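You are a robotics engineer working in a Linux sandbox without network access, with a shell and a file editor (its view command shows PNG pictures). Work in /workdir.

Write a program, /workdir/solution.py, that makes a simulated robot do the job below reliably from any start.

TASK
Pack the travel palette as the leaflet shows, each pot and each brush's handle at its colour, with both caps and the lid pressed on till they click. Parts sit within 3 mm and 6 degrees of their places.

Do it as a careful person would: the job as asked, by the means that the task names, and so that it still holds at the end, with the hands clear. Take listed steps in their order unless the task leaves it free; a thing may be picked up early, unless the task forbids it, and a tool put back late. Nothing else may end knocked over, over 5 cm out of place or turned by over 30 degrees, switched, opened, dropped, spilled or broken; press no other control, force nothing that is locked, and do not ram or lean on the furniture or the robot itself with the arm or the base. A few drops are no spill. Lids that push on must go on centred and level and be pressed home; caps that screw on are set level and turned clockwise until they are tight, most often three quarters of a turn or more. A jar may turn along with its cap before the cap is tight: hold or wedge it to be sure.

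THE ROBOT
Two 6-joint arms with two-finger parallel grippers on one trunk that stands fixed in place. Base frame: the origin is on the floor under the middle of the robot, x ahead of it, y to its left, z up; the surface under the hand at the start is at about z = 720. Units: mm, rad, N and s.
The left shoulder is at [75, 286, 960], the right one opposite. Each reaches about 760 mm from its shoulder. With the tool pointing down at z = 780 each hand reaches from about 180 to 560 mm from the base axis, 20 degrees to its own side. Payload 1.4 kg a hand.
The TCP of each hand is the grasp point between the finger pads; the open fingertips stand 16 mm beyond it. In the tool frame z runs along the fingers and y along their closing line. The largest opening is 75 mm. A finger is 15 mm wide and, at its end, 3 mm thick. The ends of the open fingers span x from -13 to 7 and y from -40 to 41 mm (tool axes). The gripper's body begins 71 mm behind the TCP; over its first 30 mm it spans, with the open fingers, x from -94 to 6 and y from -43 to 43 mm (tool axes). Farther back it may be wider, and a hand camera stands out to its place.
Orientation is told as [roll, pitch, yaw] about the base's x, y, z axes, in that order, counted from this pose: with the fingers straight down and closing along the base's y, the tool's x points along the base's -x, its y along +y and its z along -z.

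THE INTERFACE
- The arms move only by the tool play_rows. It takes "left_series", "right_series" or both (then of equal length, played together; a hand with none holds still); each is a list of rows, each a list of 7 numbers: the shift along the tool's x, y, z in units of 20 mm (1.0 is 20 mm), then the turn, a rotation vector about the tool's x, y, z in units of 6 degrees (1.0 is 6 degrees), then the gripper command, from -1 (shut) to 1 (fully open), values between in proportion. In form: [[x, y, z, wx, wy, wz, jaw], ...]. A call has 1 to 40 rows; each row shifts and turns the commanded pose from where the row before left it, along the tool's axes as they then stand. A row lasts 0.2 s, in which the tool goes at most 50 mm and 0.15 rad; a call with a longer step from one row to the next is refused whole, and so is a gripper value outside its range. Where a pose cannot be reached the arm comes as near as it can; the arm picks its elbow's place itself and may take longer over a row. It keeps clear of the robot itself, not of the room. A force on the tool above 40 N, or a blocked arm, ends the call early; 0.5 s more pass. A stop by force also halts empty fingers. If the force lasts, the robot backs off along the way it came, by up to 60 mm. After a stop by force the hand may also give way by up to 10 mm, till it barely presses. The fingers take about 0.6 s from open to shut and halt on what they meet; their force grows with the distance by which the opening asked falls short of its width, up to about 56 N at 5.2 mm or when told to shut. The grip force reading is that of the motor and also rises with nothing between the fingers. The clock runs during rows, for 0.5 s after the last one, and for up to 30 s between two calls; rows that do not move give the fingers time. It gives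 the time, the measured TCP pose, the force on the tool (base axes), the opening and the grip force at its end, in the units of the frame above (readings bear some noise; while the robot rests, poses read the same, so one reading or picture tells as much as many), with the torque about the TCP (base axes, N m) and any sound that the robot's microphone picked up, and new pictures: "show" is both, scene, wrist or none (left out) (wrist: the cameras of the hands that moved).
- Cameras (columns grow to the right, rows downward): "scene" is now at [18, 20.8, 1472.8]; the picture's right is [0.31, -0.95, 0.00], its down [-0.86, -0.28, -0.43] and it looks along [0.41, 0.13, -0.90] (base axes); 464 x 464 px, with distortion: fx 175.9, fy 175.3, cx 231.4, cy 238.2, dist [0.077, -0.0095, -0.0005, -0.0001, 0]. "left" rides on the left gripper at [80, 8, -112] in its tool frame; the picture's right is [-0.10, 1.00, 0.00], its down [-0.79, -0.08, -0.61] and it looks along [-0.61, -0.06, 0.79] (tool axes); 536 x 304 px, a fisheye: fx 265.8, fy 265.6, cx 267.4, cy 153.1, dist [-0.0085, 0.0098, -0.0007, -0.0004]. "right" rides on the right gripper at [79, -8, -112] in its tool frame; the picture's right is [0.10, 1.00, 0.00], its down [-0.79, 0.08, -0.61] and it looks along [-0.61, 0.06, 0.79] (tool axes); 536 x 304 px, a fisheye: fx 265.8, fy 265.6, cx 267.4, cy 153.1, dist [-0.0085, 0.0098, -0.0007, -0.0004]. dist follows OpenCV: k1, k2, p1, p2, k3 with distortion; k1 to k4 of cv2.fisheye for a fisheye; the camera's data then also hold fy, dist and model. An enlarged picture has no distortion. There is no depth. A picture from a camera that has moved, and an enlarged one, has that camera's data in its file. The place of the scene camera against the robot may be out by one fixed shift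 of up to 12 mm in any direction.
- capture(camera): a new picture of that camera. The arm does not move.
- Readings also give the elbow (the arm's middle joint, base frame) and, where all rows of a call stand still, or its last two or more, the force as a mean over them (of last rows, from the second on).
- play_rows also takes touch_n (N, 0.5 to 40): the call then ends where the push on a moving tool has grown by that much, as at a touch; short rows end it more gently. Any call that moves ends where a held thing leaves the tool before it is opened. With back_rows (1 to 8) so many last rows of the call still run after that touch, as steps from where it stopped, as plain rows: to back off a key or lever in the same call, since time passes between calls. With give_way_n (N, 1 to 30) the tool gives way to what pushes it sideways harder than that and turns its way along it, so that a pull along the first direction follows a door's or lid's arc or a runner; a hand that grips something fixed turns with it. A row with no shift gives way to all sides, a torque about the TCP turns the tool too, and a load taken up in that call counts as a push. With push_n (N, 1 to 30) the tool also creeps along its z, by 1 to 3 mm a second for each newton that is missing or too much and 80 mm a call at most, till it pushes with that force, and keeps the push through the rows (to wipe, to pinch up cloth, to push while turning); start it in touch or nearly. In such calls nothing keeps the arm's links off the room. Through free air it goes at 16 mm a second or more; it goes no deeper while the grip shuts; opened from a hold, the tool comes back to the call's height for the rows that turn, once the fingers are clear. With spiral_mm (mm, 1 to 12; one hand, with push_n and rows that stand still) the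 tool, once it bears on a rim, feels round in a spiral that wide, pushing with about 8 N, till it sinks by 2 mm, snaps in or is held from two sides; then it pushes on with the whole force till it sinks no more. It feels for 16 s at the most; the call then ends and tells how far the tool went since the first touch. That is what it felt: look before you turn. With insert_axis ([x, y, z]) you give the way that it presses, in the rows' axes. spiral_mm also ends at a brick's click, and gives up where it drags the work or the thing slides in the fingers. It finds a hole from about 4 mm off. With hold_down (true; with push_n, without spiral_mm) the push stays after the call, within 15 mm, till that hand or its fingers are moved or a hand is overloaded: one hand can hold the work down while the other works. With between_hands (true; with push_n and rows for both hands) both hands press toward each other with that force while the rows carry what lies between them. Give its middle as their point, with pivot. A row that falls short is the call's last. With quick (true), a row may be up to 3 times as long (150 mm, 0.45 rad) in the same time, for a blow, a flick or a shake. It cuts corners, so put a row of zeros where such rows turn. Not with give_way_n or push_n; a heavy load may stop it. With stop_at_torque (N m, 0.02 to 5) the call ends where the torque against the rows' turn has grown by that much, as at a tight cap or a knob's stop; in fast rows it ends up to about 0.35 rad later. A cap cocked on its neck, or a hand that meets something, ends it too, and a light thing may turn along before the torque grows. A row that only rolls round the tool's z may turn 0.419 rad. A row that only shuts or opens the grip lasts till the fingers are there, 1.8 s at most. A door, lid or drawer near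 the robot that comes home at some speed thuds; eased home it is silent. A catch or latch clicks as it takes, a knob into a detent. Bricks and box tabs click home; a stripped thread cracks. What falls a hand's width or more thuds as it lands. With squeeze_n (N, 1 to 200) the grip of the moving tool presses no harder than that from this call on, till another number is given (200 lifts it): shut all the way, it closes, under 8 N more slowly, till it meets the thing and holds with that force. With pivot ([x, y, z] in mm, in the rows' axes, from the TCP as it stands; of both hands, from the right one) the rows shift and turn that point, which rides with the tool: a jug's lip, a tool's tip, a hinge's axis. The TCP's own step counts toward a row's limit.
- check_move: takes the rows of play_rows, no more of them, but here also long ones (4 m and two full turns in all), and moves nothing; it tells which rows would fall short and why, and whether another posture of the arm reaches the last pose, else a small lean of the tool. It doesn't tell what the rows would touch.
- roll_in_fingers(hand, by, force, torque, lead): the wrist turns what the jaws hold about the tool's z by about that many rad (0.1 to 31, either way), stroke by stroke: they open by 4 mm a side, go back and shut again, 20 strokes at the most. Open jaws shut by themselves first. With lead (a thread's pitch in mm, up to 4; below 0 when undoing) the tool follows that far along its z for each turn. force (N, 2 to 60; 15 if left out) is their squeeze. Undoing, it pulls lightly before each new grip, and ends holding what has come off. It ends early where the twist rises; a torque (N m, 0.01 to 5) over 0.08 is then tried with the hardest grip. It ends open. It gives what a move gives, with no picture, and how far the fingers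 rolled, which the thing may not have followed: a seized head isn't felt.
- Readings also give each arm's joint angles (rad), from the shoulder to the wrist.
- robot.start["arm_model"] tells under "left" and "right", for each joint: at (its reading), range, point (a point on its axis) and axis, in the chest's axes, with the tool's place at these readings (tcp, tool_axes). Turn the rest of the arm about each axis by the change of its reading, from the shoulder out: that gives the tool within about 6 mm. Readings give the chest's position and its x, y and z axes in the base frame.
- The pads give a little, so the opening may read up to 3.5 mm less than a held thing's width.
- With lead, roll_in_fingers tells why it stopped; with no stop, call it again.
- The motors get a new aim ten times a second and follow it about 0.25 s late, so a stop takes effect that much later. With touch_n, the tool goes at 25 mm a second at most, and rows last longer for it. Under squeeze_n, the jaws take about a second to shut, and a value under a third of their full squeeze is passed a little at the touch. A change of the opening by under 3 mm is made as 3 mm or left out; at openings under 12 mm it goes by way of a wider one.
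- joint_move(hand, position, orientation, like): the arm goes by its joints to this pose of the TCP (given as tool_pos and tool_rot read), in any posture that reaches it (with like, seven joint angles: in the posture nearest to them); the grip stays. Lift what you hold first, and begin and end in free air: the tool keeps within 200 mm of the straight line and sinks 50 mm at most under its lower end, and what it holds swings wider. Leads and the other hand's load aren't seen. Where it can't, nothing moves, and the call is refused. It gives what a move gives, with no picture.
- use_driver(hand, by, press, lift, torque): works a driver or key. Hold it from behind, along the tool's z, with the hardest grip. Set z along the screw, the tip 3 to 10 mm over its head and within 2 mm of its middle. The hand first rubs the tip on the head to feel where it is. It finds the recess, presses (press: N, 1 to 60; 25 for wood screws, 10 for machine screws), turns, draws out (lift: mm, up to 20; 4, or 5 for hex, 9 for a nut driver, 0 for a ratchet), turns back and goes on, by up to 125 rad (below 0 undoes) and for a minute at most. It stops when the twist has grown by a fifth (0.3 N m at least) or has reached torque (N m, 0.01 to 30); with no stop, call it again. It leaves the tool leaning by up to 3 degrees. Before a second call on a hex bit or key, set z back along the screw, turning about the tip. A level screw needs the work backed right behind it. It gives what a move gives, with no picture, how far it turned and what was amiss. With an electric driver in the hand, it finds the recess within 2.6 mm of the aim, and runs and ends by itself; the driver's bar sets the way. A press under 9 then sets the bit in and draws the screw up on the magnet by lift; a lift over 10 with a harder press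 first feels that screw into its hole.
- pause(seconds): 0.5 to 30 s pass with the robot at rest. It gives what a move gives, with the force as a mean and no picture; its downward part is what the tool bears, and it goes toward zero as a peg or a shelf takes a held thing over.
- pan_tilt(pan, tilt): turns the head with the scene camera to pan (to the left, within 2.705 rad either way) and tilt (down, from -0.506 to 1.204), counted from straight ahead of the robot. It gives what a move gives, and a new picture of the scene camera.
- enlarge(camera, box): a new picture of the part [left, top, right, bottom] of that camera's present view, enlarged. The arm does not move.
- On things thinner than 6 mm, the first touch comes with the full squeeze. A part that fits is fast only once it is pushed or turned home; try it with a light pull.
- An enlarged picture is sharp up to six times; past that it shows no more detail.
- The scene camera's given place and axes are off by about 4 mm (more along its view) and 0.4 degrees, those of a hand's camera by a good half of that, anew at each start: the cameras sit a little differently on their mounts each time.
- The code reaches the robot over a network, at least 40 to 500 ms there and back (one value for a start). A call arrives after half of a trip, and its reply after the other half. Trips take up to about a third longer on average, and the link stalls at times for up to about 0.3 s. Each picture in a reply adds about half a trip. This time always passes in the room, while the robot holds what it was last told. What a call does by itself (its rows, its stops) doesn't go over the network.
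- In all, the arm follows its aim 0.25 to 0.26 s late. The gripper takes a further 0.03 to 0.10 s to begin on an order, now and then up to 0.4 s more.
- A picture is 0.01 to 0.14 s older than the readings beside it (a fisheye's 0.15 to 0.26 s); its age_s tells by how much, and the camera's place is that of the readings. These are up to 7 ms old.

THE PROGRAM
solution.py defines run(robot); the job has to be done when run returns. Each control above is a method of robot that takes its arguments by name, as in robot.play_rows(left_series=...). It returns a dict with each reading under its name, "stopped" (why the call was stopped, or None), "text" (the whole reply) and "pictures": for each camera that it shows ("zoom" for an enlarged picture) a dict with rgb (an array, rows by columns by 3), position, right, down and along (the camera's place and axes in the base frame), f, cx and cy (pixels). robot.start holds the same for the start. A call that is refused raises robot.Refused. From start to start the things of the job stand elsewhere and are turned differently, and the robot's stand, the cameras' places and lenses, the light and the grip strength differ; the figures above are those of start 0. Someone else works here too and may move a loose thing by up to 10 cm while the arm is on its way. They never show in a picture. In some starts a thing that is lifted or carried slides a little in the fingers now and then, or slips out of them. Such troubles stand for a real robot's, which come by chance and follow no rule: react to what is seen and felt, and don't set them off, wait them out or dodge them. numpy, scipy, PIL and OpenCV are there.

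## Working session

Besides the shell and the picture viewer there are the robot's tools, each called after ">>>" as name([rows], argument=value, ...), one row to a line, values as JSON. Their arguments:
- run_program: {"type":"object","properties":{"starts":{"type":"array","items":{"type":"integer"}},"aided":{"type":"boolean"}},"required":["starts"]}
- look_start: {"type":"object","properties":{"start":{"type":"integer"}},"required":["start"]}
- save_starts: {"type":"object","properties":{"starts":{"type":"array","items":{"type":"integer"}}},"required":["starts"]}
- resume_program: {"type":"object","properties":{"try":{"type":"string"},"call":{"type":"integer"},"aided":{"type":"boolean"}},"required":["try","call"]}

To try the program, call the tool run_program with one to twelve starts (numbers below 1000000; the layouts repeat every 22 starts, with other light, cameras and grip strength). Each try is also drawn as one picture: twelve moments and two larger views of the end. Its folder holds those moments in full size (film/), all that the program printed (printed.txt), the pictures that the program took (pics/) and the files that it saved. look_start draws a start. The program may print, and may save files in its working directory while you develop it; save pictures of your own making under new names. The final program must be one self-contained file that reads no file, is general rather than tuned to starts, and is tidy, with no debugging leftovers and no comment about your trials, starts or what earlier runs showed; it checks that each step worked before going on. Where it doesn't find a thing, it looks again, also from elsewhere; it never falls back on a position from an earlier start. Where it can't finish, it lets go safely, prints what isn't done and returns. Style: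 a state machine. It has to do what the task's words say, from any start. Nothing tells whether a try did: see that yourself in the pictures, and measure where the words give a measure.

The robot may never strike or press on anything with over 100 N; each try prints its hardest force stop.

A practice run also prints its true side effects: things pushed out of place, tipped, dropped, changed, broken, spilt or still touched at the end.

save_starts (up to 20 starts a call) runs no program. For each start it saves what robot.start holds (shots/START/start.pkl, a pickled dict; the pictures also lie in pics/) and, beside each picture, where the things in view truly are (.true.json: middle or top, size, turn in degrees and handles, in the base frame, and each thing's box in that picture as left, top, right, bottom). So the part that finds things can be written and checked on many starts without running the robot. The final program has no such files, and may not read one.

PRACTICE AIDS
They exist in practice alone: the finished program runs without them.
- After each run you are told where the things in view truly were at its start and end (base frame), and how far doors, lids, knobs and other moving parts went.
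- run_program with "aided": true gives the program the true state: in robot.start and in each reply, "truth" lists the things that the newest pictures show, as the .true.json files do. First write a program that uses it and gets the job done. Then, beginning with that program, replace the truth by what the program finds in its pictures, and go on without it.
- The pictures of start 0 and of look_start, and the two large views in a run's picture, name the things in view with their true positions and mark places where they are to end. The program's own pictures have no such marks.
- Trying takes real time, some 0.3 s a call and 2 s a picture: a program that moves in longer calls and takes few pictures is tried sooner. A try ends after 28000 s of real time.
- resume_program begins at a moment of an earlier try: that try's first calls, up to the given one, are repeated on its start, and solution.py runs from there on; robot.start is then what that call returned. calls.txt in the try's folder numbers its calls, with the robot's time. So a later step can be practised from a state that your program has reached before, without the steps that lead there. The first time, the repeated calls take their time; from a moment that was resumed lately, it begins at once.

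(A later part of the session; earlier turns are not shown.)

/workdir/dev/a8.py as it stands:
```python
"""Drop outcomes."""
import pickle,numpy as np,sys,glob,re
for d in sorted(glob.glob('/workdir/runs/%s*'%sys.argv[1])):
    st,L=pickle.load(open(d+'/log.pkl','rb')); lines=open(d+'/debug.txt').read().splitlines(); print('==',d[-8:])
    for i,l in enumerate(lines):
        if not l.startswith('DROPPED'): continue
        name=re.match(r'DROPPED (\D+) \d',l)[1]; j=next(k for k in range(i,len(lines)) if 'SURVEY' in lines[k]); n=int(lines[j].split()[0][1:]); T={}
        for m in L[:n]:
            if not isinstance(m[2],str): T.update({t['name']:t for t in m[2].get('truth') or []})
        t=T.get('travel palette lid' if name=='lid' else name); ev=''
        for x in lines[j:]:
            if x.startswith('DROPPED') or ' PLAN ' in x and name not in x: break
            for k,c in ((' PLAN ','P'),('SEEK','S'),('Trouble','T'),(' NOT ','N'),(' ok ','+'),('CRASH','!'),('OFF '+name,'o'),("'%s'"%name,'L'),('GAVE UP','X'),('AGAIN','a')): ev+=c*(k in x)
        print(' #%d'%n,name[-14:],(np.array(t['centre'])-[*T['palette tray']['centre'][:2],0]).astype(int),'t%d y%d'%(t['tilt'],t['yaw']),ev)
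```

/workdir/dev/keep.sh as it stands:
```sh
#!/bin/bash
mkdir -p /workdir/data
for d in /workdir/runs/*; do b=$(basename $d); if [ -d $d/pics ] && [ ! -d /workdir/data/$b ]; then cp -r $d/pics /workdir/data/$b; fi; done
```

>>> run_program(starts=[462,463,464,465,469,470,471,473,474,476,477,478], aided=true)

```text
start 462: the program ran to its end; ended at 1422 s after 694 calls; force stops 0; side effects: none; picture: runs/023_start462/film.png
truly, at the start (base frame, mm): cobalt blue pot middle [410.0, -177.0, 745.0], turned -118.0 degrees; lamp black pot middle [595.0, -232.0, 747.0], turned -90.0 degrees; sap green pot middle [465.0, -232.0, 747.0], turned -90.0 degrees; cadmium red pot middle [530.0, -165.0, 747.0], turned -90.0 degrees; titanium white pot middle [400.0, -232.0, 745.0], turned -90.0 degrees; burnt sienna pot middle [465.0, -165.0, 747.0], turned -90.0 degrees; raw sienna pot middle [673.0, -202.0, 738.0], turned -172.0 degrees; lemon yellow pot middle [540.0, -239.0, 747.0], turned -73.0 degrees; short flat brush middle [458.0, -66.0, 749.0], turned -90.0 degrees; fan blender brush middle [457.0, -19.0, 749.0], turned -90.0 degrees; sable brush middle [458.0, -111.0, 749.0], turned -90.0 degrees; blue pot cap middle [292.0, -166.0, 732.0], turned 1.0 degrees; white pot cap middle [307.0, -237.0, 735.0], turned 139.0 degrees; travel palette lid middle [465.0, 495.0, 753.0], turned 0.0 degrees; folded blue t-shirt middle [484.0, -464.0, 749.0], turned -89.0 degrees; palette tray middle [465.0, 180.0, 742.0], turned -90.0 degrees
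truly, at the end (base frame, mm): cobalt blue pot middle [541.0, 302.0, 749.0], turned -46.0 degrees; lamp black pot middle [540.0, 248.0, 751.0], turned -6.0 degrees; sap green pot middle [540.0, 194.0, 751.0], turned -127.0 degrees; cadmium red pot middle [540.0, 140.0, 751.0], turned 7.0 degrees; titanium white pot middle [390.0, 303.0, 749.0], turned 91.0 degrees; burnt sienna pot middle [389.0, 249.0, 751.0], turned 93.0 degrees; raw sienna pot middle [391.0, 195.0, 751.0], turned -137.0 degrees; lemon yellow pot middle [391.0, 140.0, 751.0], turned 75.0 degrees; short flat brush middle [458.0, -66.0, 749.0], turned -90.0 degrees; fan blender brush middle [440.0, -20.0, 749.0], turned -89.0 degrees; sable brush middle [457.0, -111.0, 749.0], turned -90.0 degrees; blue pot cap middle [291.0, -166.0, 732.0], turned 1.0 degrees; white pot cap middle [360.0, -5.0, 746.0], turned 153.0 degrees; travel palette lid middle [465.0, 495.0, 753.0], turned 0.0 degrees
Not done: white pot cap, blue pot cap, short flat brush, fan blender brush, sable brush, lid
END calls 694 time 1421 cpu 362 packed 8

start 463: the program ran to its end; ended at 1547 s after 760 calls; force stops 0; side effects: none; picture: runs/023_start463/film.png
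truly, at the start (base frame, mm): cobalt blue pot middle [350.0, -265.0, 745.0], turned -90.0 degrees; lamp black pot middle [545.0, -332.0, 747.0], turned -90.0 degrees; sap green pot middle [415.0, -332.0, 747.0], turned -90.0 degrees; cadmium red pot middle [480.0, -265.0, 747.0], turned -90.0 degrees; titanium white pot middle [350.0, -332.0, 745.0], turned -90.0 degrees; burnt sienna pot middle [415.0, -265.0, 747.0], turned -90.0 degrees; raw sienna pot middle [569.0, -278.0, 747.0], turned -172.0 degrees; lemon yellow pot middle [480.0, -332.0, 747.0], turned -90.0 degrees; short flat brush middle [408.0, -166.0, 749.0], turned -90.0 degrees; fan blender brush middle [407.0, -119.0, 749.0], turned -90.0 degrees; sable brush middle [408.0, -211.0, 749.0], turned -90.0 degrees; blue pot cap middle [285.0, -265.0, 735.0], turned -90.0 degrees; white pot cap middle [241.0, -346.0, 732.0], turned -152.0 degrees; travel palette lid middle [389.0, 436.0, 752.0], turned -4.0 degrees; palette tray middle [415.0, 80.0, 742.0], turned -90.0 degrees; palette board middle [415.0, 80.0, 735.0], turned -90.0 degrees
truly, at the end (base frame, mm): cobalt blue pot middle [490.0, 204.0, 749.0], turned 54.0 degrees; lamp black pot middle [491.0, 148.0, 751.0], turned 75.0 degrees; sap green pot middle [491.0, 96.0, 751.0], turned -55.0 degrees; cadmium red pot middle [491.0, 42.0, 751.0], turned -54.0 degrees; titanium white pot middle [341.0, 204.0, 749.0], turned -30.0 degrees; burnt sienna pot middle [340.0, 150.0, 751.0], turned -11.0 degrees; raw sienna pot middle [340.0, 95.0, 751.0], turned -109.0 degrees; lemon yellow pot middle [340.0, 41.0, 751.0], turned -42.0 degrees; short flat brush middle [414.0, -6.0, 748.0], turned -90.0 degrees; fan blender brush middle [416.0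, -32.0, 748.0], turned -90.0 degrees; sable brush middle [414.0, -58.0, 748.0], turned -90.0 degrees; blue pot cap middle [490.0, 204.0, 764.0], turned 43.0 degrees; white pot cap middle [341.0, 204.0, 764.0], turned 94.0 degrees; travel palette lid middle [415.0, 80.0, 771.0], turned -90.0 degrees; folded blue t-shirt middle [434.0, -564.0, 749.0], turned -89.0 degrees
Trouble in grasp: the burnt sienna pot isn't between the fingers
END calls 760 time 1546 cpu 226 packed 14

start 464: the program ran to its end; ended at 1488 s after 443 calls; force stops 0; side effects: sky palette black pot is still touched; picture: runs/023_start464/film.png
truly, at the start (base frame, mm): cobalt blue pot middle [350.0, -215.0, 745.0], turned -90.0 degrees; lamp black pot middle [566.0, -297.0, 747.0], turned -17.0 degrees; sap green pot middle [404.0, -294.0, 747.0], turned -44.0 degrees; cadmium red pot middle [480.0, -215.0, 747.0], turned -90.0 degrees; titanium white pot middle [326.0, -294.0, 745.0], turned -57.0 degrees; burnt sienna pot middle [415.0, -215.0, 747.0], turned -90.0 degrees; raw sienna pot middle [545.0, -215.0, 747.0], turned -90.0 degrees; lemon yellow pot middle [480.0, -282.0, 747.0], turned -90.0 degrees; short flat brush middle [408.0, -116.0, 749.0], turned -90.0 degrees; fan blender brush middle [407.0, -69.0, 749.0], turned -90.0 degrees; sable brush middle [408.0, -161.0, 749.0], turned -90.0 degrees; blue pot cap middle [294.0, -222.0, 735.0], turned 16.0 degrees; white pot cap middle [245.0, -293.0, 733.0], turned 123.0 degrees; travel palette lid middle [415.0, 445.0, 753.0], turned 0.0 degrees; palette tray middle [415.0, 130.0, 742.0], turned -90.0 degrees; palette board middle [415.0, 130.0, 735.0], turned -90.0 degrees
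truly, at the end (base frame, mm): cobalt blue pot middle [350.0, -215.0, 745.0], turned -90.0 degrees; lamp black pot middle [103.0, 32.0, 157.0], turned 115.0 degrees; sap green pot middle [491.0, 145.0, 751.0], turned 16.0 degrees; cadmium red pot middle [490.0, 91.0, 751.0], turned -66.0 degrees; titanium white pot middle [326.0, -294.0, 745.0], turned -57.0 degrees; burnt sienna pot middle [415.0, -215.0, 747.0], turned -90.0 degrees; raw sienna pot middle [545.0, -215.0, 747.0], turned -90.0 degrees; lemon yellow pot middle [480.0, -282.0, 747.0], turned -90.0 degrees; short flat brush middle [408.0, -116.0, 749.0], turned -90.0 degrees; fan blender brush middle [407.0, -69.0, 749.0], turned -90.0 degrees; sable brush middle [408.0, -161.0, 749.0], turned -90.0 degrees; blue pot cap middle [294.0, -222.0, 735.0], turned 16.0 degrees; white pot cap middle [244.0, -293.0, 733.0], turned 123.0 degrees; travel palette lid middle [415.0, 445.0, 753.0], turned 0.0 degrees
Trouble in approach: the lamp black pot isn't where it was
Trouble in approach: the lamp black pot isn't where it was
Trouble in approach: the lamp black pot isn't where it was
Trouble in approach: the lamp black pot isn't where it was
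Not done: lamp black pot, cobalt blue pot, lemon yellow pot, raw sienna pot, burnt sienna pot, titanium white 
END calls 443 time 1478 cpu 622 packed 2

start 465: the program ran to its end; ended at 2244 s after 789 calls; force stops 0; side effects: sky palette brown pot on the floor; picture: runs/023_start465/film.png
truly, at the start (base frame, mm): cobalt blue pot middle [400.0, -215.0, 745.0], turned -90.0 degrees; lamp black pot middle [595.0, -282.0, 747.0], turned -90.0 degrees; sap green pot middle [465.0, -282.0, 747.0], turned -90.0 degrees; cadmium red pot middle [530.0, -215.0, 747.0], turned -90.0 degrees; titanium white pot middle [388.0, -299.0, 745.0], turned 87.0 degrees; burnt sienna pot middle [465.0, -215.0, 747.0], turned -90.0 degrees; raw sienna pot middle [596.0, -194.0, 747.0], turned -86.0 degrees; lemon yellow pot middle [530.0, -282.0, 747.0], turned -90.0 degrees; short flat brush middle [458.0, -116.0, 749.0], turned -90.0 degrees; fan blender brush middle [457.0, -69.0, 749.0], turned -90.0 degrees; sable brush middle [458.0, -161.0, 749.0], turned -90.0 degrees; blue pot cap middle [293.0, -216.0, 732.0], turned 19.0 degrees; white pot cap middle [335.0, -282.0, 735.0], turned -90.0 degrees; travel palette lid middle [465.0, 445.0, 753.0], turned 0.0 degrees; palette tray middle [465.0, 130.0, 742.0], turned -90.0 degrees; palette board middle [465.0, 130.0, 735.0], turned -90.0 degrees
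truly, at the end (base frame, mm): cobalt blue pot middle [539.0, 252.0, 749.0], turned -13.0 degrees; lamp black pot middle [541.0, 198.0, 751.0], turned -56.0 degrees; sap green pot middle [540.0, 144.0, 751.0], turned -66.0 degrees; cadmium red pot middle [541.0, 90.0, 751.0], turned 48.0 degrees; titanium white pot middle [388.0, -299.0, 745.0], turned 87.0 degrees; burnt sienna pot middle [566.0, 271.0, 17.0], turned 115.0 degrees; raw sienna pot middle [391.0, 144.0, 751.0], turned -50.0 degrees; lemon yellow pot middle [391.0, 90.0, 751.0], turned -42.0 degrees; short flat brush middle [458.0, -116.0, 749.0], turned -90.0 degrees; fan blender brush middle [457.0, -69.0, 749.0], turned -90.0 degrees; sable brush middle [458.0, -161.0, 749.0], turned -90.0 degrees; blue pot cap middle [292.0, -216.0, 732.0], turned 19.0 degrees; white pot cap middle [335.0, -282.0, 735.0], turned -90.0 degrees; travel palette lid middle [465.0, 445.0, 753.0], turned 0.0 degrees
Trouble in approach: the burnt sienna pot isn't where it was
Trouble in approach: the burnt sienna pot isn't where it was
Trouble in approach: the burnt sienna pot isn't where it was
Trouble in approach: the burnt sienna pot isn't where it was
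Not done: burnt sienna pot, titanium white pot, white pot cap, blue pot cap, short flat brush, fan blender bru
END calls 789 time 2236 cpu 1007 packed 6

start 469: the program ran to its end; ended at 1448 s after 751 calls; force stops 0; side effects: none; picture: runs/023_start469/film.png
truly, at the start (base frame, mm): cobalt blue pot middle [350.0, -65.0, 745.0], turned -90.0 degrees; lamp black pot middle [545.0, -132.0, 747.0], turned -90.0 degrees; sap green pot middle [415.0, -132.0, 747.0], turned -90.0 degrees; cadmium red pot middle [480.0, -65.0, 747.0], turned -90.0 degrees; titanium white pot middle [350.0, -132.0, 745.0], turned -90.0 degrees; burnt sienna pot middle [415.0, -65.0, 747.0], turned -90.0 degrees; raw sienna pot middle [560.0, -46.0, 747.0], turned -37.0 degrees; lemon yellow pot middle [480.0, -132.0, 747.0], turned -90.0 degrees; short flat brush middle [407.0, 34.0, 749.0], turned -90.0 degrees; fan blender brush middle [407.0, 81.0, 749.0], turned -90.0 degrees; sable brush middle [408.0, -11.0, 749.0], turned -90.0 degrees; blue pot cap middle [267.0, -30.0, 735.0], turned -136.0 degrees; white pot cap middle [263.0, -159.0, 733.0], turned -88.0 degrees; travel palette lid middle [415.0, 595.0, 753.0], turned 0.0 degrees; palette tray middle [415.0, 280.0, 742.0], turned -90.0 degrees; palette board middle [415.0, 280.0, 735.0], turned -90.0 degrees
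truly, at the end (base frame, mm): cobalt blue pot middle [491.0, 403.0, 749.0], turned -78.0 degrees; lamp black pot middle [490.0, 348.0, 751.0], turned 11.0 degrees; sap green pot middle [491.0, 295.0, 751.0], turned -42.0 degrees; cadmium red pot middle [489.0, 242.0, 751.0], turned 24.0 degrees; titanium white pot middle [341.0, 404.0, 749.0], turned 13.0 degrees; burnt sienna pot middle [339.0, 349.0, 751.0], turned -42.0 degrees; raw sienna pot middle [340.0, 295.0, 751.0], turned 80.0 degrees; lemon yellow pot middle [341.0, 240.0, 751.0], turned 103.0 degrees; short flat brush middle [415.0, 196.0, 748.0], turned 90.0 degrees; fan blender brush middle [415.0, 169.0, 748.0], turned -90.0 degrees; sable brush middle [414.0, 143.0, 748.0], turned 90.0 degrees; blue pot cap middle [491.0, 403.0, 764.0], turned -64.0 degrees; white pot cap middle [341.0, 404.0, 764.0], turned -70.0 degrees; travel palette lid middle [415.0, 280.0, 771.0], turned -90.0 degrees
END calls 751 time 1448 cpu 325 packed 14

start 470: the program ran to its end; ended at 1248 s after 732 calls; force stops 0; side effects: none; picture: runs/023_start470/film.png
truly, at the start (base frame, mm): cobalt blue pot middle [400.0, -65.0, 745.0], turned -90.0 degrees; lamp black pot middle [595.0, -132.0, 747.0], turned -90.0 degrees; sap green pot middle [465.0, -132.0, 747.0], turned -90.0 degrees; cadmium red pot middle [530.0, -65.0, 747.0], turned -90.0 degrees; titanium white pot middle [400.0, -132.0, 745.0], turned -90.0 degrees; burnt sienna pot middle [465.0, -65.0, 747.0], turned -90.0 degrees; raw sienna pot middle [622.0, -40.0, 747.0], turned -165.0 degrees; lemon yellow pot middle [530.0, -132.0, 747.0], turned -90.0 degrees; short flat brush middle [457.0, 34.0, 749.0], turned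 -90.0 degrees; fan blender brush middle [457.0, 81.0, 749.0], turned -90.0 degrees; sable brush middle [458.0, -11.0, 749.0], turned -90.0 degrees; blue pot cap middle [315.0, -67.0, 735.0], turned 119.0 degrees; white pot cap middle [349.0, -143.0, 735.0], turned -9.0 degrees; travel palette lid middle [465.0, 595.0, 753.0], turned 0.0 degrees; palette tray middle [465.0, 280.0, 742.0], turned -90.0 degrees; palette board middle [465.0, 280.0, 735.0], turned -90.0 degrees
truly, at the end (base frame, mm): cobalt blue pot middle [541.0, 402.0, 749.0], turned -30.0 degrees; lamp black pot middle [539.0, 349.0, 751.0], turned -41.0 degrees; sap green pot middle [540.0, 295.0, 751.0], turned -86.0 degrees; cadmium red pot middle [541.0, 241.0, 751.0], turned -19.0 degrees; titanium white pot middle [391.0, 402.0, 749.0], turned -77.0 degrees; burnt sienna pot middle [391.0, 349.0, 751.0], turned -36.0 degrees; raw sienna pot middle [391.0, 295.0, 751.0], turned -6.0 degrees; lemon yellow pot middle [390.0, 242.0, 751.0], turned 6.0 degrees; short flat brush middle [466.0, 194.0, 748.0], turned -90.0 degrees; fan blender brush middle [465.0, 169.0, 748.0], turned -90.0 degrees; sable brush middle [466.0, 143.0, 748.0], turned -90.0 degrees; blue pot cap middle [541.0, 402.0, 764.0], turned 167.0 degrees; white pot cap middle [391.0, 402.0, 764.0], turned 72.0 degrees; travel palette lid middle [465.0, 280.0, 771.0], turned -90.0 degrees
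END calls 732 time 1248 cpu 253 packed 14

start 471: the program ran to its end; ended at 1761 s after 821 calls; force stops 0; side effects: none; picture: runs/023_start471/film.png
truly, at the start (base frame, mm): cobalt blue pot middle [350.0, -215.0, 745.0], turned -90.0 degrees; lamp black pot middle [565.0, -285.0, 747.0], turned -36.0 degrees; sap green pot middle [414.0, -295.0, 747.0], turned -52.0 degrees; cadmium red pot middle [540.0, -205.0, 747.0], turned -80.0 degrees; titanium white pot middle [350.0, -282.0, 745.0], turned -90.0 degrees; burnt sienna pot middle [464.0, -214.0, 747.0], turned -135.0 degrees; raw sienna pot middle [611.0, -214.0, 738.0], turned 77.0 degrees; lemon yellow pot middle [505.0, -289.0, 747.0], turned -74.0 degrees; short flat brush middle [408.0, -116.0, 749.0], turned -90.0 degrees; fan blender brush middle [407.0, -69.0, 749.0], turned -90.0 degrees; sable brush middle [408.0, -161.0, 749.0], turned -90.0 degrees; blue pot cap middle [285.0, -215.0, 735.0], turned -90.0 degrees; white pot cap middle [285.0, -282.0, 735.0], turned -90.0 degrees; travel palette lid middle [415.0, 445.0, 753.0], turned 0.0 degrees; palette tray middle [415.0, 130.0, 742.0], turned -90.0 degrees; palette board middle [415.0, 130.0, 735.0], turned -90.0 degrees
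truly, at the end (base frame, mm): cobalt blue pot middle [491.0, 252.0, 749.0], turned -18.0 degrees; lamp black pot middle [489.0, 198.0, 751.0], turned 157.0 degrees; sap green pot middle [490.0, 144.0, 751.0], turned -2.0 degrees; cadmium red pot middle [491.0, 91.0, 751.0], turned -61.0 degrees; titanium white pot middle [340.0, 253.0, 749.0], turned -6.0 degrees; burnt sienna pot middle [339.0, 198.0, 751.0], turned -102.0 degrees; raw sienna pot middle [341.0, 146.0, 751.0], turned 100.0 degrees; lemon yellow pot middle [340.0, 90.0, 751.0], turned -27.0 degrees; short flat brush middle [418.0, -136.0, 756.0], turned -65.0 degrees; fan blender brush middle [407.0, -69.0, 749.0], turned -90.0 degrees; sable brush middle [409.0, -160.0, 749.0], turned -90.0 degrees; blue pot cap middle [277.0, -100.0, 746.0], turned 177.0 degrees; white pot cap middle [340.0, 253.0, 764.0], turned -42.0 degrees; travel palette lid middle [415.0, 445.0, 753.0], turned 0.0 degrees
Trouble in grasp: the fingers met something by the blue pot cap
Trouble in grasp: the fingers met something by the blue pot cap
Trouble in grasp: the fingers didn't close on the blue pot cap
Not done: blue pot cap, short flat brush, fan blender brush, sable brush, lid
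END calls 821 time 1760 cpu 432 packed 9

start 473: the program ran to its end; ended at 840 s after 416 calls; force stops 0; side effects: none; picture: runs/023_start473/film.png
truly, at the start (base frame, mm): cobalt blue pot middle [300.0, -115.0, 745.0], turned -90.0 degrees; lamp black pot middle [495.0, -182.0, 747.0], turned -90.0 degrees; sap green pot middle [348.0, -207.0, 747.0], turned 0.0 degrees; cadmium red pot middle [430.0, -115.0, 747.0], turned -90.0 degrees; titanium white pot middle [300.0, -182.0, 745.0], turned -90.0 degrees; burnt sienna pot middle [365.0, -115.0, 747.0], turned -90.0 degrees; raw sienna pot middle [518.0, -85.0, 747.0], turned 166.0 degrees; lemon yellow pot middle [401.0, -182.0, 747.0], turned -165.0 degrees; short flat brush middle [358.0, -16.0, 749.0], turned -90.0 degrees; fan blender brush middle [357.0, 31.0, 749.0], turned -90.0 degrees; sable brush middle [358.0, -61.0, 749.0], turned -90.0 degrees; blue pot cap middle [194.0, -121.0, 733.0], turned -93.0 degrees; white pot cap middle [235.0, -182.0, 735.0], turned -90.0 degrees; travel palette lid middle [365.0, 545.0, 753.0], turned 0.0 degrees; palette tray middle [365.0, 230.0, 742.0], turned -90.0 degrees; palette board middle [365.0, 230.0, 735.0], turned -90.0 degrees
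truly, at the end (base frame, mm): cobalt blue pot middle [439.0, 353.0, 749.0], turned 123.0 degrees; lamp black pot middle [440.0, 299.0, 751.0], turned 8.0 degrees; sap green pot middle [440.0, 245.0, 751.0], turned 59.0 degrees; cadmium red pot middle [439.0, 192.0, 751.0], turned -5.0 degrees; titanium white pot middle [289.0, 352.0, 749.0], turned 30.0 degrees; burnt sienna pot middle [290.0, 298.0, 751.0], turned -102.0 degrees; raw sienna pot middle [290.0, 245.0, 751.0], turned -158.0 degrees; lemon yellow pot middle [290.0, 191.0, 751.0], turned -129.0 degrees; short flat brush middle [358.0, -15.0, 749.0], turned -91.0 degrees; fan blender brush middle [369.0, 24.0, 750.0], turned -72.0 degrees; sable brush middle [358.0, -61.0, 749.0], turned -90.0 degrees; blue pot cap middle [194.0, -121.0, 733.0], turned -92.0 degrees; white pot cap middle [359.0, -36.0, 735.0], turned 104.0 degrees; travel palette lid middle [365.0, 545.0, 753.0], turned 0.0 degrees; folded blue t-shirt middle [384.0, -414.0, 749.0], turned -89.0 degrees
Not done: white pot cap, blue pot cap, short flat brush, fan blender brush, sable brush, lid
END calls 416 time 840 cpu 447 packed 8

start 474: the program ran to its end; ended at 1142 s after 526 calls; force stops 0; side effects: none; picture: runs/023_start474/film.png
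truly, at the start (base frame, mm): cobalt blue pot middle [350.0, -65.0, 745.0], turned -90.0 degrees; lamp black pot middle [557.0, -134.0, 747.0], turned 164.0 degrees; sap green pot middle [415.0, -132.0, 747.0], turned -90.0 degrees; cadmium red pot middle [521.0, -55.0, 747.0], turned 109.0 degrees; titanium white pot middle [350.0, -132.0, 745.0], turned -90.0 degrees; burnt sienna pot middle [461.0, -74.0, 747.0], turned 60.0 degrees; raw sienna pot middle [605.0, -53.0, 738.0], turned -170.0 degrees; lemon yellow pot middle [497.0, -143.0, 747.0], turned 39.0 degrees; short flat brush middle [408.0, 34.0, 749.0], turned -90.0 degrees; fan blender brush middle [407.0, 81.0, 749.0], turned -90.0 degrees; sable brush middle [408.0, -11.0, 749.0], turned -90.0 degrees; blue pot cap middle [268.0, -76.0, 735.0], turned -40.0 degrees; white pot cap middle [285.0, -132.0, 735.0], turned -90.0 degrees; travel palette lid middle [415.0, 595.0, 753.0], turned 0.0 degrees; palette tray middle [415.0, 280.0, 742.0], turned -90.0 degrees; palette board middle [415.0, 280.0, 735.0], turned -90.0 degrees
truly, at the end (base frame, mm): cobalt blue pot middle [490.0, 402.0, 749.0], turned -77.0 degrees; lamp black pot middle [489.0, 348.0, 751.0], turned -136.0 degrees; sap green pot middle [491.0, 296.0, 751.0], turned 29.0 degrees; cadmium red pot middle [491.0, 241.0, 751.0], turned -178.0 degrees; titanium white pot middle [339.0, 403.0, 749.0], turned 16.0 degrees; burnt sienna pot middle [339.0, 348.0, 751.0], turned 108.0 degrees; raw sienna pot middle [341.0, 294.0, 751.0], turned 84.0 degrees; lemon yellow pot middle [340.0, 240.0, 751.0], turned 159.0 degrees; short flat brush middle [411.0, 25.0, 751.0], turned 123.0 degrees; fan blender brush middle [407.0, 81.0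, 749.0], turned -90.0 degrees; sable brush middle [410.0, -8.0, 754.0], turned -88.0 degrees; blue pot cap middle [490.0, 402.0, 764.0], turned 31.0 degrees; white pot cap middle [339.0, 403.0, 764.0], turned -6.0 degrees; travel palette lid middle [415.0, 595.0, 753.0], turned 0.0 degrees
Not done: short flat brush, fan blender brush, sable brush, lid
END calls 526 time 1141 cpu 237 packed 10

start 476: the program ran to its end; ended at 1344 s after 718 calls; force stops 0; side effects: none; picture: runs/023_start476/film.png
truly, at the start (base frame, mm): cobalt blue pot middle [350.0, -115.0, 745.0], turned -90.0 degrees; lamp black pot middle [545.0, -182.0, 747.0], turned -90.0 degrees; sap green pot middle [415.0, -182.0, 747.0], turned -90.0 degrees; cadmium red pot middle [480.0, -115.0, 747.0], turned -90.0 degrees; titanium white pot middle [350.0, -182.0, 745.0], turned -90.0 degrees; burnt sienna pot middle [415.0, -115.0, 747.0], turned -90.0 degrees; raw sienna pot middle [619.0, -126.0, 737.0], turned -89.0 degrees; lemon yellow pot middle [480.0, -182.0, 747.0], turned -90.0 degrees; short flat brush middle [408.0, -16.0, 749.0], turned -90.0 degrees; fan blender brush middle [407.0, 31.0, 749.0], turned -90.0 degrees; sable brush middle [408.0, -61.0, 749.0], turned -90.0 degrees; blue pot cap middle [246.0, -84.0, 734.0], turned -173.0 degrees; white pot cap middle [243.0, -193.0, 732.0], turned 19.0 degrees; travel palette lid middle [415.0, 545.0, 753.0], turned 0.0 degrees; palette tray middle [415.0, 230.0, 742.0], turned -90.0 degrees; palette board middle [415.0, 230.0, 735.0], turned -90.0 degrees
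truly, at the end (base frame, mm): cobalt blue pot middle [491.0, 351.0, 749.0], turned -76.0 degrees; lamp black pot middle [490.0, 298.0, 751.0], turned -3.0 degrees; sap green pot middle [491.0, 244.0, 751.0], turned -80.0 degrees; cadmium red pot middle [491.0, 190.0, 751.0], turned 43.0 degrees; titanium white pot middle [341.0, 353.0, 749.0], turned 30.0 degrees; burnt sienna pot middle [340.0, 299.0, 751.0], turned -42.0 degrees; raw sienna pot middle [340.0, 245.0, 751.0], turned 94.0 degrees; lemon yellow pot middle [341.0, 191.0, 751.0], turned -54.0 degrees; short flat brush middle [416.0, 145.0, 748.0], turned -90.0 degrees; fan blender brush middle [414.0, 118.0, 748.0], turned -90.0 degrees; sable brush middle [423.0, 65.0, 734.0], turned -91.0 degrees; blue pot cap middle [491.0, 351.0, 764.0], turned -117.0 degrees; white pot cap middle [341.0, 353.0, 764.0], turned 29.0 degrees; travel palette lid middle [415.0, 545.0, 753.0], turned 0.0 degrees
Not done: sable brush, lid
END calls 718 time 1343 cpu 279 packed 12

start 477: the program ran to its end; ended at 1087 s after 590 calls; force stops 0; side effects: none; picture: runs/023_start477/film.png
truly, at the start (base frame, mm): cobalt blue pot middle [350.0, -65.0, 745.0], turned -90.0 degrees; lamp black pot middle [570.0, -144.0, 747.0], turned 18.0 degrees; sap green pot middle [415.0, -132.0, 747.0], turned -90.0 degrees; cadmium red pot middle [480.0, -65.0, 747.0], turned -90.0 degrees; titanium white pot middle [350.0, -132.0, 745.0], turned -90.0 degrees; burnt sienna pot middle [415.0, -65.0, 747.0], turned -90.0 degrees; raw sienna pot middle [566.0, -75.0, 747.0], turned 75.0 degrees; lemon yellow pot middle [480.0, -132.0, 747.0], turned -90.0 degrees; short flat brush middle [408.0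, 34.0, 749.0], turned -90.0 degrees; fan blender brush middle [407.0, 81.0, 749.0], turned -90.0 degrees; sable brush middle [408.0, -11.0, 749.0], turned -90.0 degrees; blue pot cap middle [261.0, -67.0, 735.0], turned -42.0 degrees; white pot cap middle [285.0, -132.0, 735.0], turned -90.0 degrees; travel palette lid middle [415.0, 595.0, 753.0], turned 0.0 degrees; palette tray middle [415.0, 280.0, 742.0], turned -90.0 degrees; palette board middle [415.0, 280.0, 735.0], turned -90.0 degrees
truly, at the end (base frame, mm): cobalt blue pot middle [490.0, 403.0, 749.0], turned -32.0 degrees; lamp black pot middle [489.0, 349.0, 751.0], turned 87.0 degrees; sap green pot middle [489.0, 295.0, 751.0], turned -117.0 degrees; cadmium red pot middle [489.0, 240.0, 751.0], turned -58.0 degrees; titanium white pot middle [341.0, 402.0, 749.0], turned 18.0 degrees; burnt sienna pot middle [340.0, 348.0, 751.0], turned -42.0 degrees; raw sienna pot middle [341.0, 294.0, 751.0], turned 33.0 degrees; lemon yellow pot middle [341.0, 242.0, 751.0], turned 35.0 degrees; short flat brush middle [422.0, 31.0, 752.0], turned -72.0 degrees; fan blender brush middle [400.0, 80.0, 749.0], turned -91.0 degrees; sable brush middle [401.0, 0.0, 752.0], turned -104.0 degrees; blue pot cap middle [490.0, 403.0, 764.0], turned 40.0 degrees; white pot cap middle [341.0, 402.0, 764.0], turned -6.0 degrees; travel palette lid middle [415.0, 595.0, 753.0], turned 0.0 degrees
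Not done: short flat brush, fan blender brush, sable brush, lid
END calls 590 time 1087 cpu 284 packed 10

start 478: the program ran to its end; ended at 1550 s after 888 calls; force stops 0; side effects: none; picture: runs/023_start478/film.png
truly, at the start (base frame, mm): cobalt blue pot middle [400.0, -215.0, 745.0], turned -90.0 degrees; lamp black pot middle [595.0, -282.0, 747.0], turned -90.0 degrees; sap green pot middle [465.0, -282.0, 747.0], turned -90.0 degrees; cadmium red pot middle [557.0, -206.0, 747.0], turned 96.0 degrees; titanium white pot middle [383.0, -308.0, 745.0], turned -179.0 degrees; burnt sienna pot middle [465.0, -215.0, 747.0], turned -90.0 degrees; raw sienna pot middle [666.0, -192.0, 738.0], turned 124.0 degrees; lemon yellow pot middle [530.0, -282.0, 747.0], turned -90.0 degrees; short flat brush middle [458.0, -116.0, 749.0], turned -90.0 degrees; fan blender brush middle [457.0, -69.0, 749.0], turned -90.0 degrees; sable brush middle [458.0, -161.0, 749.0], turned -90.0 degrees; blue pot cap middle [339.0, -202.0, 735.0], turned 6.0 degrees; white pot cap middle [303.0, -276.0, 735.0], turned -1.0 degrees; travel palette lid middle [465.0, 445.0, 753.0], turned 0.0 degrees; palette tray middle [465.0, 130.0, 742.0], turned -90.0 degrees; palette board middle [465.0, 130.0, 735.0], turned -90.0 degrees
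truly, at the end (base frame, mm): cobalt blue pot middle [538.0, 227.0, 749.0], turned -30.0 degrees; lamp black pot middle [535.0, 172.0, 751.0], turned 6.0 degrees; sap green pot middle [530.0, 119.0, 751.0], turned -105.0 degrees; cadmium red pot middle [524.0, 65.0, 751.0], turned 96.0 degrees; titanium white pot middle [390.0, 240.0, 749.0], turned -106.0 degrees; burnt sienna pot middle [383.0, 185.0, 751.0], turned -30.0 degrees; raw sienna pot middle [381.0, 133.0, 751.0], turned 163.0 degrees; lemon yellow pot middle [374.0, 79.0, 751.0], turned -42.0 degrees; short flat brush middle [447.0, 25.0, 748.0], turned 85.0 degrees; fan blender brush middle [445.0, 1.0, 748.0], turned -95.0 degrees; sable brush middle [442.0, -26.0, 748.0], turned -95.0 degrees; blue pot cap middle [538.0, 227.0, 764.0], turned 79.0 degrees; white pot cap middle [390.0, 240.0, 764.0], turned 120.0 degrees; travel palette lid middle [453.0, 111.0, 771.0], turned -95.0 degrees
Trouble in grasp: the sap green pot isn't between the fingers
Trouble in carry: the part slipped out of the left hand
END calls 888 time 1550 cpu 449 packed 14
```

```bash
cd /workdir/dev; ./keep.sh; rm -rf src_v2d; cp -r src src_v2d; python a8.py 023 | cut -c1-90
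```

```text
== start462
 #142 sap green pot [-146 -192  746] t89 y-119 PP+
 #332 mon yellow pot [ 153 -287  746] t89 y43 PPP+
 #434 raw sienna pot [ 204 -381  738] t0 y-172 P+
 #486 rnt sienna pot [ -81 -346  746] t89 y-23 PP+
 #561 nium white pot [ -73 -362  745] t0 y-77 PP+
 #668 white pot cap [-105 -185  746] t133 y153 PPPPPPPPPPPP
== start463
 #271 raw sienna pot [ 155 -357  747] t0 y-172 P+
 #319 rnt sienna pot [  24 -284  772] t15 y-82 PTPP+
 #479 white pot cap [-174 -425  732] t22 y-156 PP+
 #558 blue pot cap [-138 -129  735] t0 y-114 P+
== start464
 #170 lamp black pot [-312  -98  157] t89 y115 LSPTLSPTLSPTLSPTLSPTLSPTLSPTLSPTLSPTLSPTLSP
== start465
 #73 admium red pot [ -76 -132  750] t89 y113 PPP+
 #249 lamp black pot [ 39  10 762] t0 y-57 SP+
 #327 obalt blue pot [-78 -42 753] t122 y66 PTPTPTPTPTLSPTLSPTPPPP+
 #624 rnt sienna pot [101 142  17] t89 y115 LSPTLSPTLSPTLSPTLSPTLSPTLSPTLSPTLSPTLSPTLSPTLS
== start469
 #39 admium red pot [  68 -321  747] t0 y-85 P+
 #154 lamp black pot [-139 -254  746] t89 y99 PPP+
 #363 raw sienna pot [-104 -320  747] t0 y9 P+
 #434 nium white pot [  91 -264  745] t180 y-117 PPP+
 #547 white pot cap [-138 -392  735] t0 y-145 P+
 #653  blender brush [   0 -111  748] t90 y-90 P
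 #673 sable brush [   3 -137  748] t90 y90 P+
== start470
 #106 sap green pot [  13 -178  756] t32 y-60 PP+
 #180 lamp black pot [ 107 -388  747] t0 y-89 PP+
 #355 raw sienna pot [  93 -346  746] t89 y155 PP+
 #460 nium white pot [ -66 -411  745] t0 y-90 Pa+
 #518 white pot cap [ -49 -348  735] t0 y3 P+
 #687 lid [ -7 310 753] t0 y0 SP+
== start471
 #40 admium red pot [ 130 -245  747] t0 y-73 P+
 #91 sap green pot [ -28 -315  747] t0 y-28 PPP+
 #285 mon yellow pot [  88 -418  747] t0 y-74 P+
 #362 rnt sienna pot [ 119 -222  746] t89 y72 PPP+
 #458 nium white pot [ -63 -368  745] t0 y-78 PP+
 #530 white pot cap [-136 -181  735] t0 y-78 P+
 #606 blue pot cap [-84 -96 739] t180 y89 PTPTPPPPPPTPPPP
== start473
 #39 admium red pot [  64 -344  747] t0 y-90 P+
 #191 obalt blue pot [ 107 -229  746] t90 y146 PP+
 #404 white pot cap [  -5 -266  735] t180 y104 SSSSS
== start474
 #65 sap green pot [  77 -302  747] t0 y-43 oPPP+
 #130 lamp black pot [  94 -370  747] t0 y177 P+
 #272 raw sienna pot [ 112 -269  746] t89 y-29 PPP+
 #401 nium white pot [ -22 -359  745] t0 y-80 P+
== start476
 #103 sap green pot [ -33 -362  747] t0 y-80 P+
 #163 lamp black pot [  86 -373  747] t0 y-99 PP+
 #354 raw sienna pot [ -72 -132  751] t0 y-3 P+
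 #431 nium white pot [ -66 -409  745] t0 y-90 P+
 #503 white pot cap [-131 -215  735] t0 y65 P+
 #552 blue pot cap [-138 -275  735] t0 y-179 P+
 #698 sable brush [   8 -165  734] t89 y-91 SSSSS
== start477
 #39 admium red pot [  98 -191  747] t0 y-58 oPP+
 #88 sap green pot [ 115 -303  746] t89 y-105 PPP+
 #195 lamp black pot [ 109 -376  747] t0 y3 PP+
 #324 mon yellow pot [ -84 -118  751] t0 y-13 P+
 #375 raw sienna pot [  73 -262  746] t89 y108 oPPPP+
== start478
 #37 admium red pot [ 134 -307  746] t89 y-40 PPPP+
 #174 sap green pot [ -84 -101  750] t89 y-176 PTPTPPP+
 #304 lamp black pot [ 143 -392  747] t0 y-90 PP+
 #472 raw sienna pot [ 205 -269  738] t0 y127 P+
 #628 white pot cap [-124 -274  735] t0 y36 P+
 #681 blue pot cap [-121 -315  735] t0 y6 PP+
 #854 lid [ 15 334 753] t0 y0 P+
```

```bash
cd /workdir/runs; f(){ awk -v a=$2 -v b=$3 '{if(match($0,/#[0-9]+/)) n=substr($0,RSTART+1,RLENGTH-1)+0; if(n>=a&&n<=b) print}' 023_start$1/debug.txt | grep -v "TRAY" | sed 's/  */ /g' | cut -c1-${4:-110}; }; echo == 462; f 462 668 682; echo == 471; f 471 606 830 | grep -v inspect; echo == 478; grep -n "TRAY" 023_start478/debug.txt | head -5; f 478 174 225
```

```text
== 462
#668 SURVEY tray [477.1 182.5 729. ] lost [] packed 8
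#668 1283s PLAN white pot cap right 91/14>59/-20 [ 358.1 -147.5 747. ]
 #670 track A0 s0.79 c0.84 [-0.4 -1.4 2.7] z748.0 tilt50
#670 1308s PLAN white pot cap right 87/-14>59/35 [338.1 -47.5 734.7]
 #672 track A0 s0.87 c0.88 [-1. -0.4 -0.5] z747.5 tilt133
#672 1314s PLAN white pot cap right 91/12>59/-20 [ 358.1 -147.5 747. ]
 #674 track A0 s0.83 c0.88 [ 1.6 1.5 -0.9] z746.6 tilt50
#674 1328s PLAN white pot cap right 86/-14>59/35 [338.1 -47.5 734.7]
 #676 track A0 s0.86 c0.88 [-1.5 -1.4 0.9] z747.5 tilt133
#676 1334s PLAN white pot cap right 91/12>59/-20 [ 358.1 -147.5 747. ]
 #678 track A0 s0.89 c0.82 [1.3 0.7 0.7] z748.2 tilt50
#678 1349s PLAN white pot cap right 86/-14>59/35 [338.1 -47.5 734.7]
 #680 track A0 s0.87 c0.88 [-1.3 -0.8 -0.9] z747.3 tilt133
#680 1354s PLAN white pot cap right 90/13>59/-20 [ 358.1 -147.5 747. ]
 #682 track A0 s0.92 c0.82 [1.6 0.2 2.9] z750.1 tilt48
#682 1367s PLAN white pot cap right 78/-15>59/29 [338.1 -47.5 734.7]
== 471
#606 SURVEY tray [412.5 130.9 729. ] lost ['sable brush'] packed 9
#606 1214s PLAN blue pot cap right 144/44>-90/-35 [ 274.6 -149.7 747. ]
 #609 track A1 s0.97 c0.86 [ 1.1 -0.1 0. ] z739.5 tilt180
 #612 track A0 s0.93 c0.44 [-0.2 0.2 -0. ] z739.5 tilt180
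 #618 lower from [0. 0.] to [-0.2 -0.6 -0.5 -0.6 0.6] gap 7.2 F 7.1
Trouble in grasp: the fingers met something by the blue pot cap
#626 SURVEY tray [412.5 130.9 729. ] lost ['sable brush'] packed 9
#626 1282s PLAN blue pot cap right 144/44>-90/-35 [ 274.6 -149.7 747. ]
 #629 track A1 s0.96 c0.85 [ 1.1 -0. 0. ] z739.5 tilt180
 #632 track A0 s0.91 c0.39 [ 0.4 0.1 -0. ] z739.5 tilt180
 #638 lower from [0. 0.] to [-0.3 -0.4 -0.3 -0.1 0.2] gap 6.6 F 7.3
Trouble in grasp: the fingers met something by the blue pot cap
#646 SURVEY tray [412.5 130.9 729. ] lost ['sable brush'] packed 9
#646 1350s PLAN blue pot cap right 144/44>-90/-35 [ 274.6 -149.7 747. ]
 #649 track A1 s0.97 c0.85 [ 1. -0.1 0. ] z739.5 tilt180
 #652 track A0 s0.93 c0.46 [ 0.8 -0.3 -0. ] z739.5 tilt180
 #655 lower from [0. 0.] to [ 0. 0. -0. 0. -0.] gap 0.3 F 0.3
 #656 grasp open 34.4 [-1.9 -0. -2. 0. -0.2 0. ]
 #666 lower from [ 0.8 -0.7] to [ 1.7 -3.4 -2.4 -0.6 0.3] gap 7.5 F 8.6
 #671 track A0 s0.96 c0.69 [-0.6 -0.7 -0.7] z746.3 tilt90
#671 1426s PLAN blue pot cap right -89/-40>84/41 [274.2 -49.7 737.1]
 #673 track A0 s0.82 c0.72 [-0.6 -1.5 0.2] z746.6 tilt90
 #676 track A0 s0.72 c0.52 [-0.3 -0.5 -0. ] z746.6 tilt90
 #679 lower from [0. 0.] to [-0. 0. -0. -0.1 0. ] gap 0.5 F -0.7
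 #680 grasp open 34.2 [-0.5 -0. -0.5 0.5 -0.3 0.4]
 #688 lower from [0.1 0.9] to [ 1.2 1.3 -0.2 -0.1 0.1] gap 9.7 F 8.0
 #693 track A0 s0.91 c0.78 [-0.8 1.9 -2.4] z734.7 tilt180
#693 1466s PLAN blue pot cap right 107/40>-90/-40 [ 274.6 -149.7 747. ]
 #695 track A1 s0.98 c0.80 [0.7 1.3 0. ] z734.7 tilt180
 #698 track A0 s0.90 c0.77 [-0.4 -0.1 -0. ] z734.7 tilt180
 #701 lower from [0. 0.] to [ 0.4 0.6 0.1 -0.1 0. ] gap -0.3 F 0.5
 #702 grasp open 33.8 [-1.3 -0. -1. -0.1 -0.1 -0.2]
 #713 lower from [0.1 0.3] to [ 0.3 -1.5 -1.7 -0.3 0.3] gap 2.5 F 6.2
 #718 track A0 s0.92 c0.55 [ 2.3 -4.4 -0.7] z746.3 tilt90
#718 1518s PLAN blue pot cap right 89/-34>84/47 [274.2 -49.7 737.1]
 #721 track A0 s0.90 c0.39 [ 3.5 6.6 12.3] z758.6 tilt83
#721 1532s PLAN blue pot cap right 90/-37>119/37 [274.2 -49.7 737.1]
 #723 track A0 s0.75 c0.71 [ -2.3 -2.9 -12.1] z746.5 tilt90
#723 1539s PLAN blue pot cap right -90/-40>84/41 [274.2 -49.7 737.1]
 #726 track A0 s1.00 c0.72 [-0.3 -5. -0. ] z746.5 tilt90
 #729 track A0 s0.68 c0.49 [-0.7 -0.4 4.2] z750.7 tilt93
 #732 lower from [0. 0.] to [ 1.6 0. 0. -0.4 -0. ] gap 0.7 F 1.5
Trouble in grasp: the fingers didn't close on the blue pot cap
#740 SURVEY tray [412.5 130.9 729. ] lost ['sable brush'] packed 9
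#740 1576s PLAN blue pot cap right 96/49>89/-30 [274.4 -99.7 747. ]
 #742 track A1 s0.90 c0.77 [-1.9 1.9 3.8] z738.5 tilt179
 #745 track A0 s0.83 c0.75 [-1.2 1.9 -3.8] z734.7 tilt180
 #748 lower from [0. 0.] to [ 0.7 0.5 0.1 -0.2 0. ] gap -0.8 F 0.4
 #749 grasp open 34.0 [ 0.9 0. -0.6 -0.1 0.3 -0. ]
 #758 lower from [ 0.2 -0.1] to [ 1.2 0.7 0.3 -0.1 -0. ] gap 6.8 F 5.0
 #763 track A0 s0.88 c0.50 [3. 2.6 9.8] z756.8 tilt97
#763 1632s PLAN blue pot cap right 88/-36>84/44 [274.2 -49.7 739.3]
 #765 track A0 s0.92 c0.70 [-0.5 2.6 -4. ] z752.8 tilt94
 #768 track A0 s0.78 c0.65 [-0.6 0.6 -6.4] z746.3 tilt90
 #772 lower from [0. 0.] to [-0.2 -0.2 -0.1 0. -0.1] gap 0.1 F 0.3
 #773 grasp open 34.2 [0.5 0. 0.3 0.2 0.3 0.1]
 #785 lower from [0.4 0. ] to [-3.4 -7.2 -2.2 0.8 -0.3] gap 4.8 F 6.4
 #790 track A0 s0.86 c0.75 [ 4.5 14.8 -4.5] z734.7 tilt180
#790 1675s PLAN blue pot cap right 77/50>89/-30 [274.4 -99.7 747. ]
 #792 track A0 s0.89 c0.76 [0.3 1.2 0. ] z734.7 tilt180
 #795 track A0 s0.80 c0.73 [-0.9 -2.7 -0. ] z734.7 tilt180
 #800 lower from [0. 0.] to [-1.5 0.6 0.1 -0.2 0.2] gap -1.1 F 0.8
 #801 grasp open 34.0 [-0.7 0. -1. 0.1 0.1 0. ]
 #809 lower from [0.5 0.9] to [0.9 0.2 0.2 0. 0.1] gap 12.1 F 6.8
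 #814 track A0 s0.94 c0.77 [ 0.7 1.8 -0.7] z746.3 tilt90
#815 1739s PLAN blue pot cap left -92/45>24/-29 [274.4 -99.7 739.3]
 #817 track A0 s0.97 c0.86 [-0.8 -1.6 0. ] z746.3 tilt90
Not done: blue pot cap, short flat brush, fan blender brush, sable brush, lid
END calls 821 time 1760 cpu 432 packed 9
== 478
1:  #6 TRAY [459.7 140.7 729. ]
68:  #202 TRAY [447.8 121.6 729. ]
#174 SURVEY tray [459.7 140.7 729. ] lost [] packed 1
#174 333s PLAN sap green pot right -3/0>29/0 [320.7 -49.3 746.3]
 #176 track A1 s0.86 c0.49 [-3.5 -0.6 0. ] z751.3 tilt90
 #179 track A1 NONE
Trouble in grasp: the sap green pot isn't between the fingers
#186 SURVEY tray [459.7 140.7 729. ] lost [] packed 1
#186 387s PLAN sap green pot left 0/0>-48/0 [320.7 -49.3 747.2]
 #188 track A1 s0.80 c0.58 [-4.2 -2.9 0. ] z751.3 tilt90
 #191 track A1 s0.76 c0.49 [-0.1 -0. 0. ] z751.3 tilt90
 #193 lower from [0. 0.] to [-0.1 0. 0. 0. 0. ] gap 0.7 F 1.2
 #194 grasp open 40.6 [-1.4 -0. -0.3 0. -0. -0. ]
Trouble in carry: the part slipped out of the left hand
#202 SURVEY tray [447.8 121.6 729. ] lost [] packed 1
#202 456s PLAN sap green pot right -9/14>29/14 [ 320.7 -109.3 746.3]
 #204 track A1 s0.77 c0.40 [0.2 0. 0. ] z751.3 tilt90
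 #207 track A1 s0.72 c0.31 [ 0.2 -0.4 -0. ] z751.3 tilt90
 #211 lower from [0. 0.] to [ 1.1 1.3 0.3 -0.1 -0. ] gap -2.4 F 1.1
 #212 grasp open 36.5 [ 0.2 0.1 -2.3 -0.2 0.2 0.1]
 #214 inspect 1 held [-0.7 -0.1 -1.6 -0.7 0.2 0.1] to go [ -1. -0.3 -43. -0.3 -0.2 -0. ] misfit 1.1
 #220 lower from [-0.5 -0.8] to [-0.7 -0.9 0.1 0.2 -0.1] gap 10.2 F 8.6
 #225 track A1 s0.89 c0.51 [ 0.4 -0.9 3.1] z749.4 tilt89
#225 522s PLAN sap green pot right 120/-34>59/47 [ 320.7 -109.3 749.2]
```

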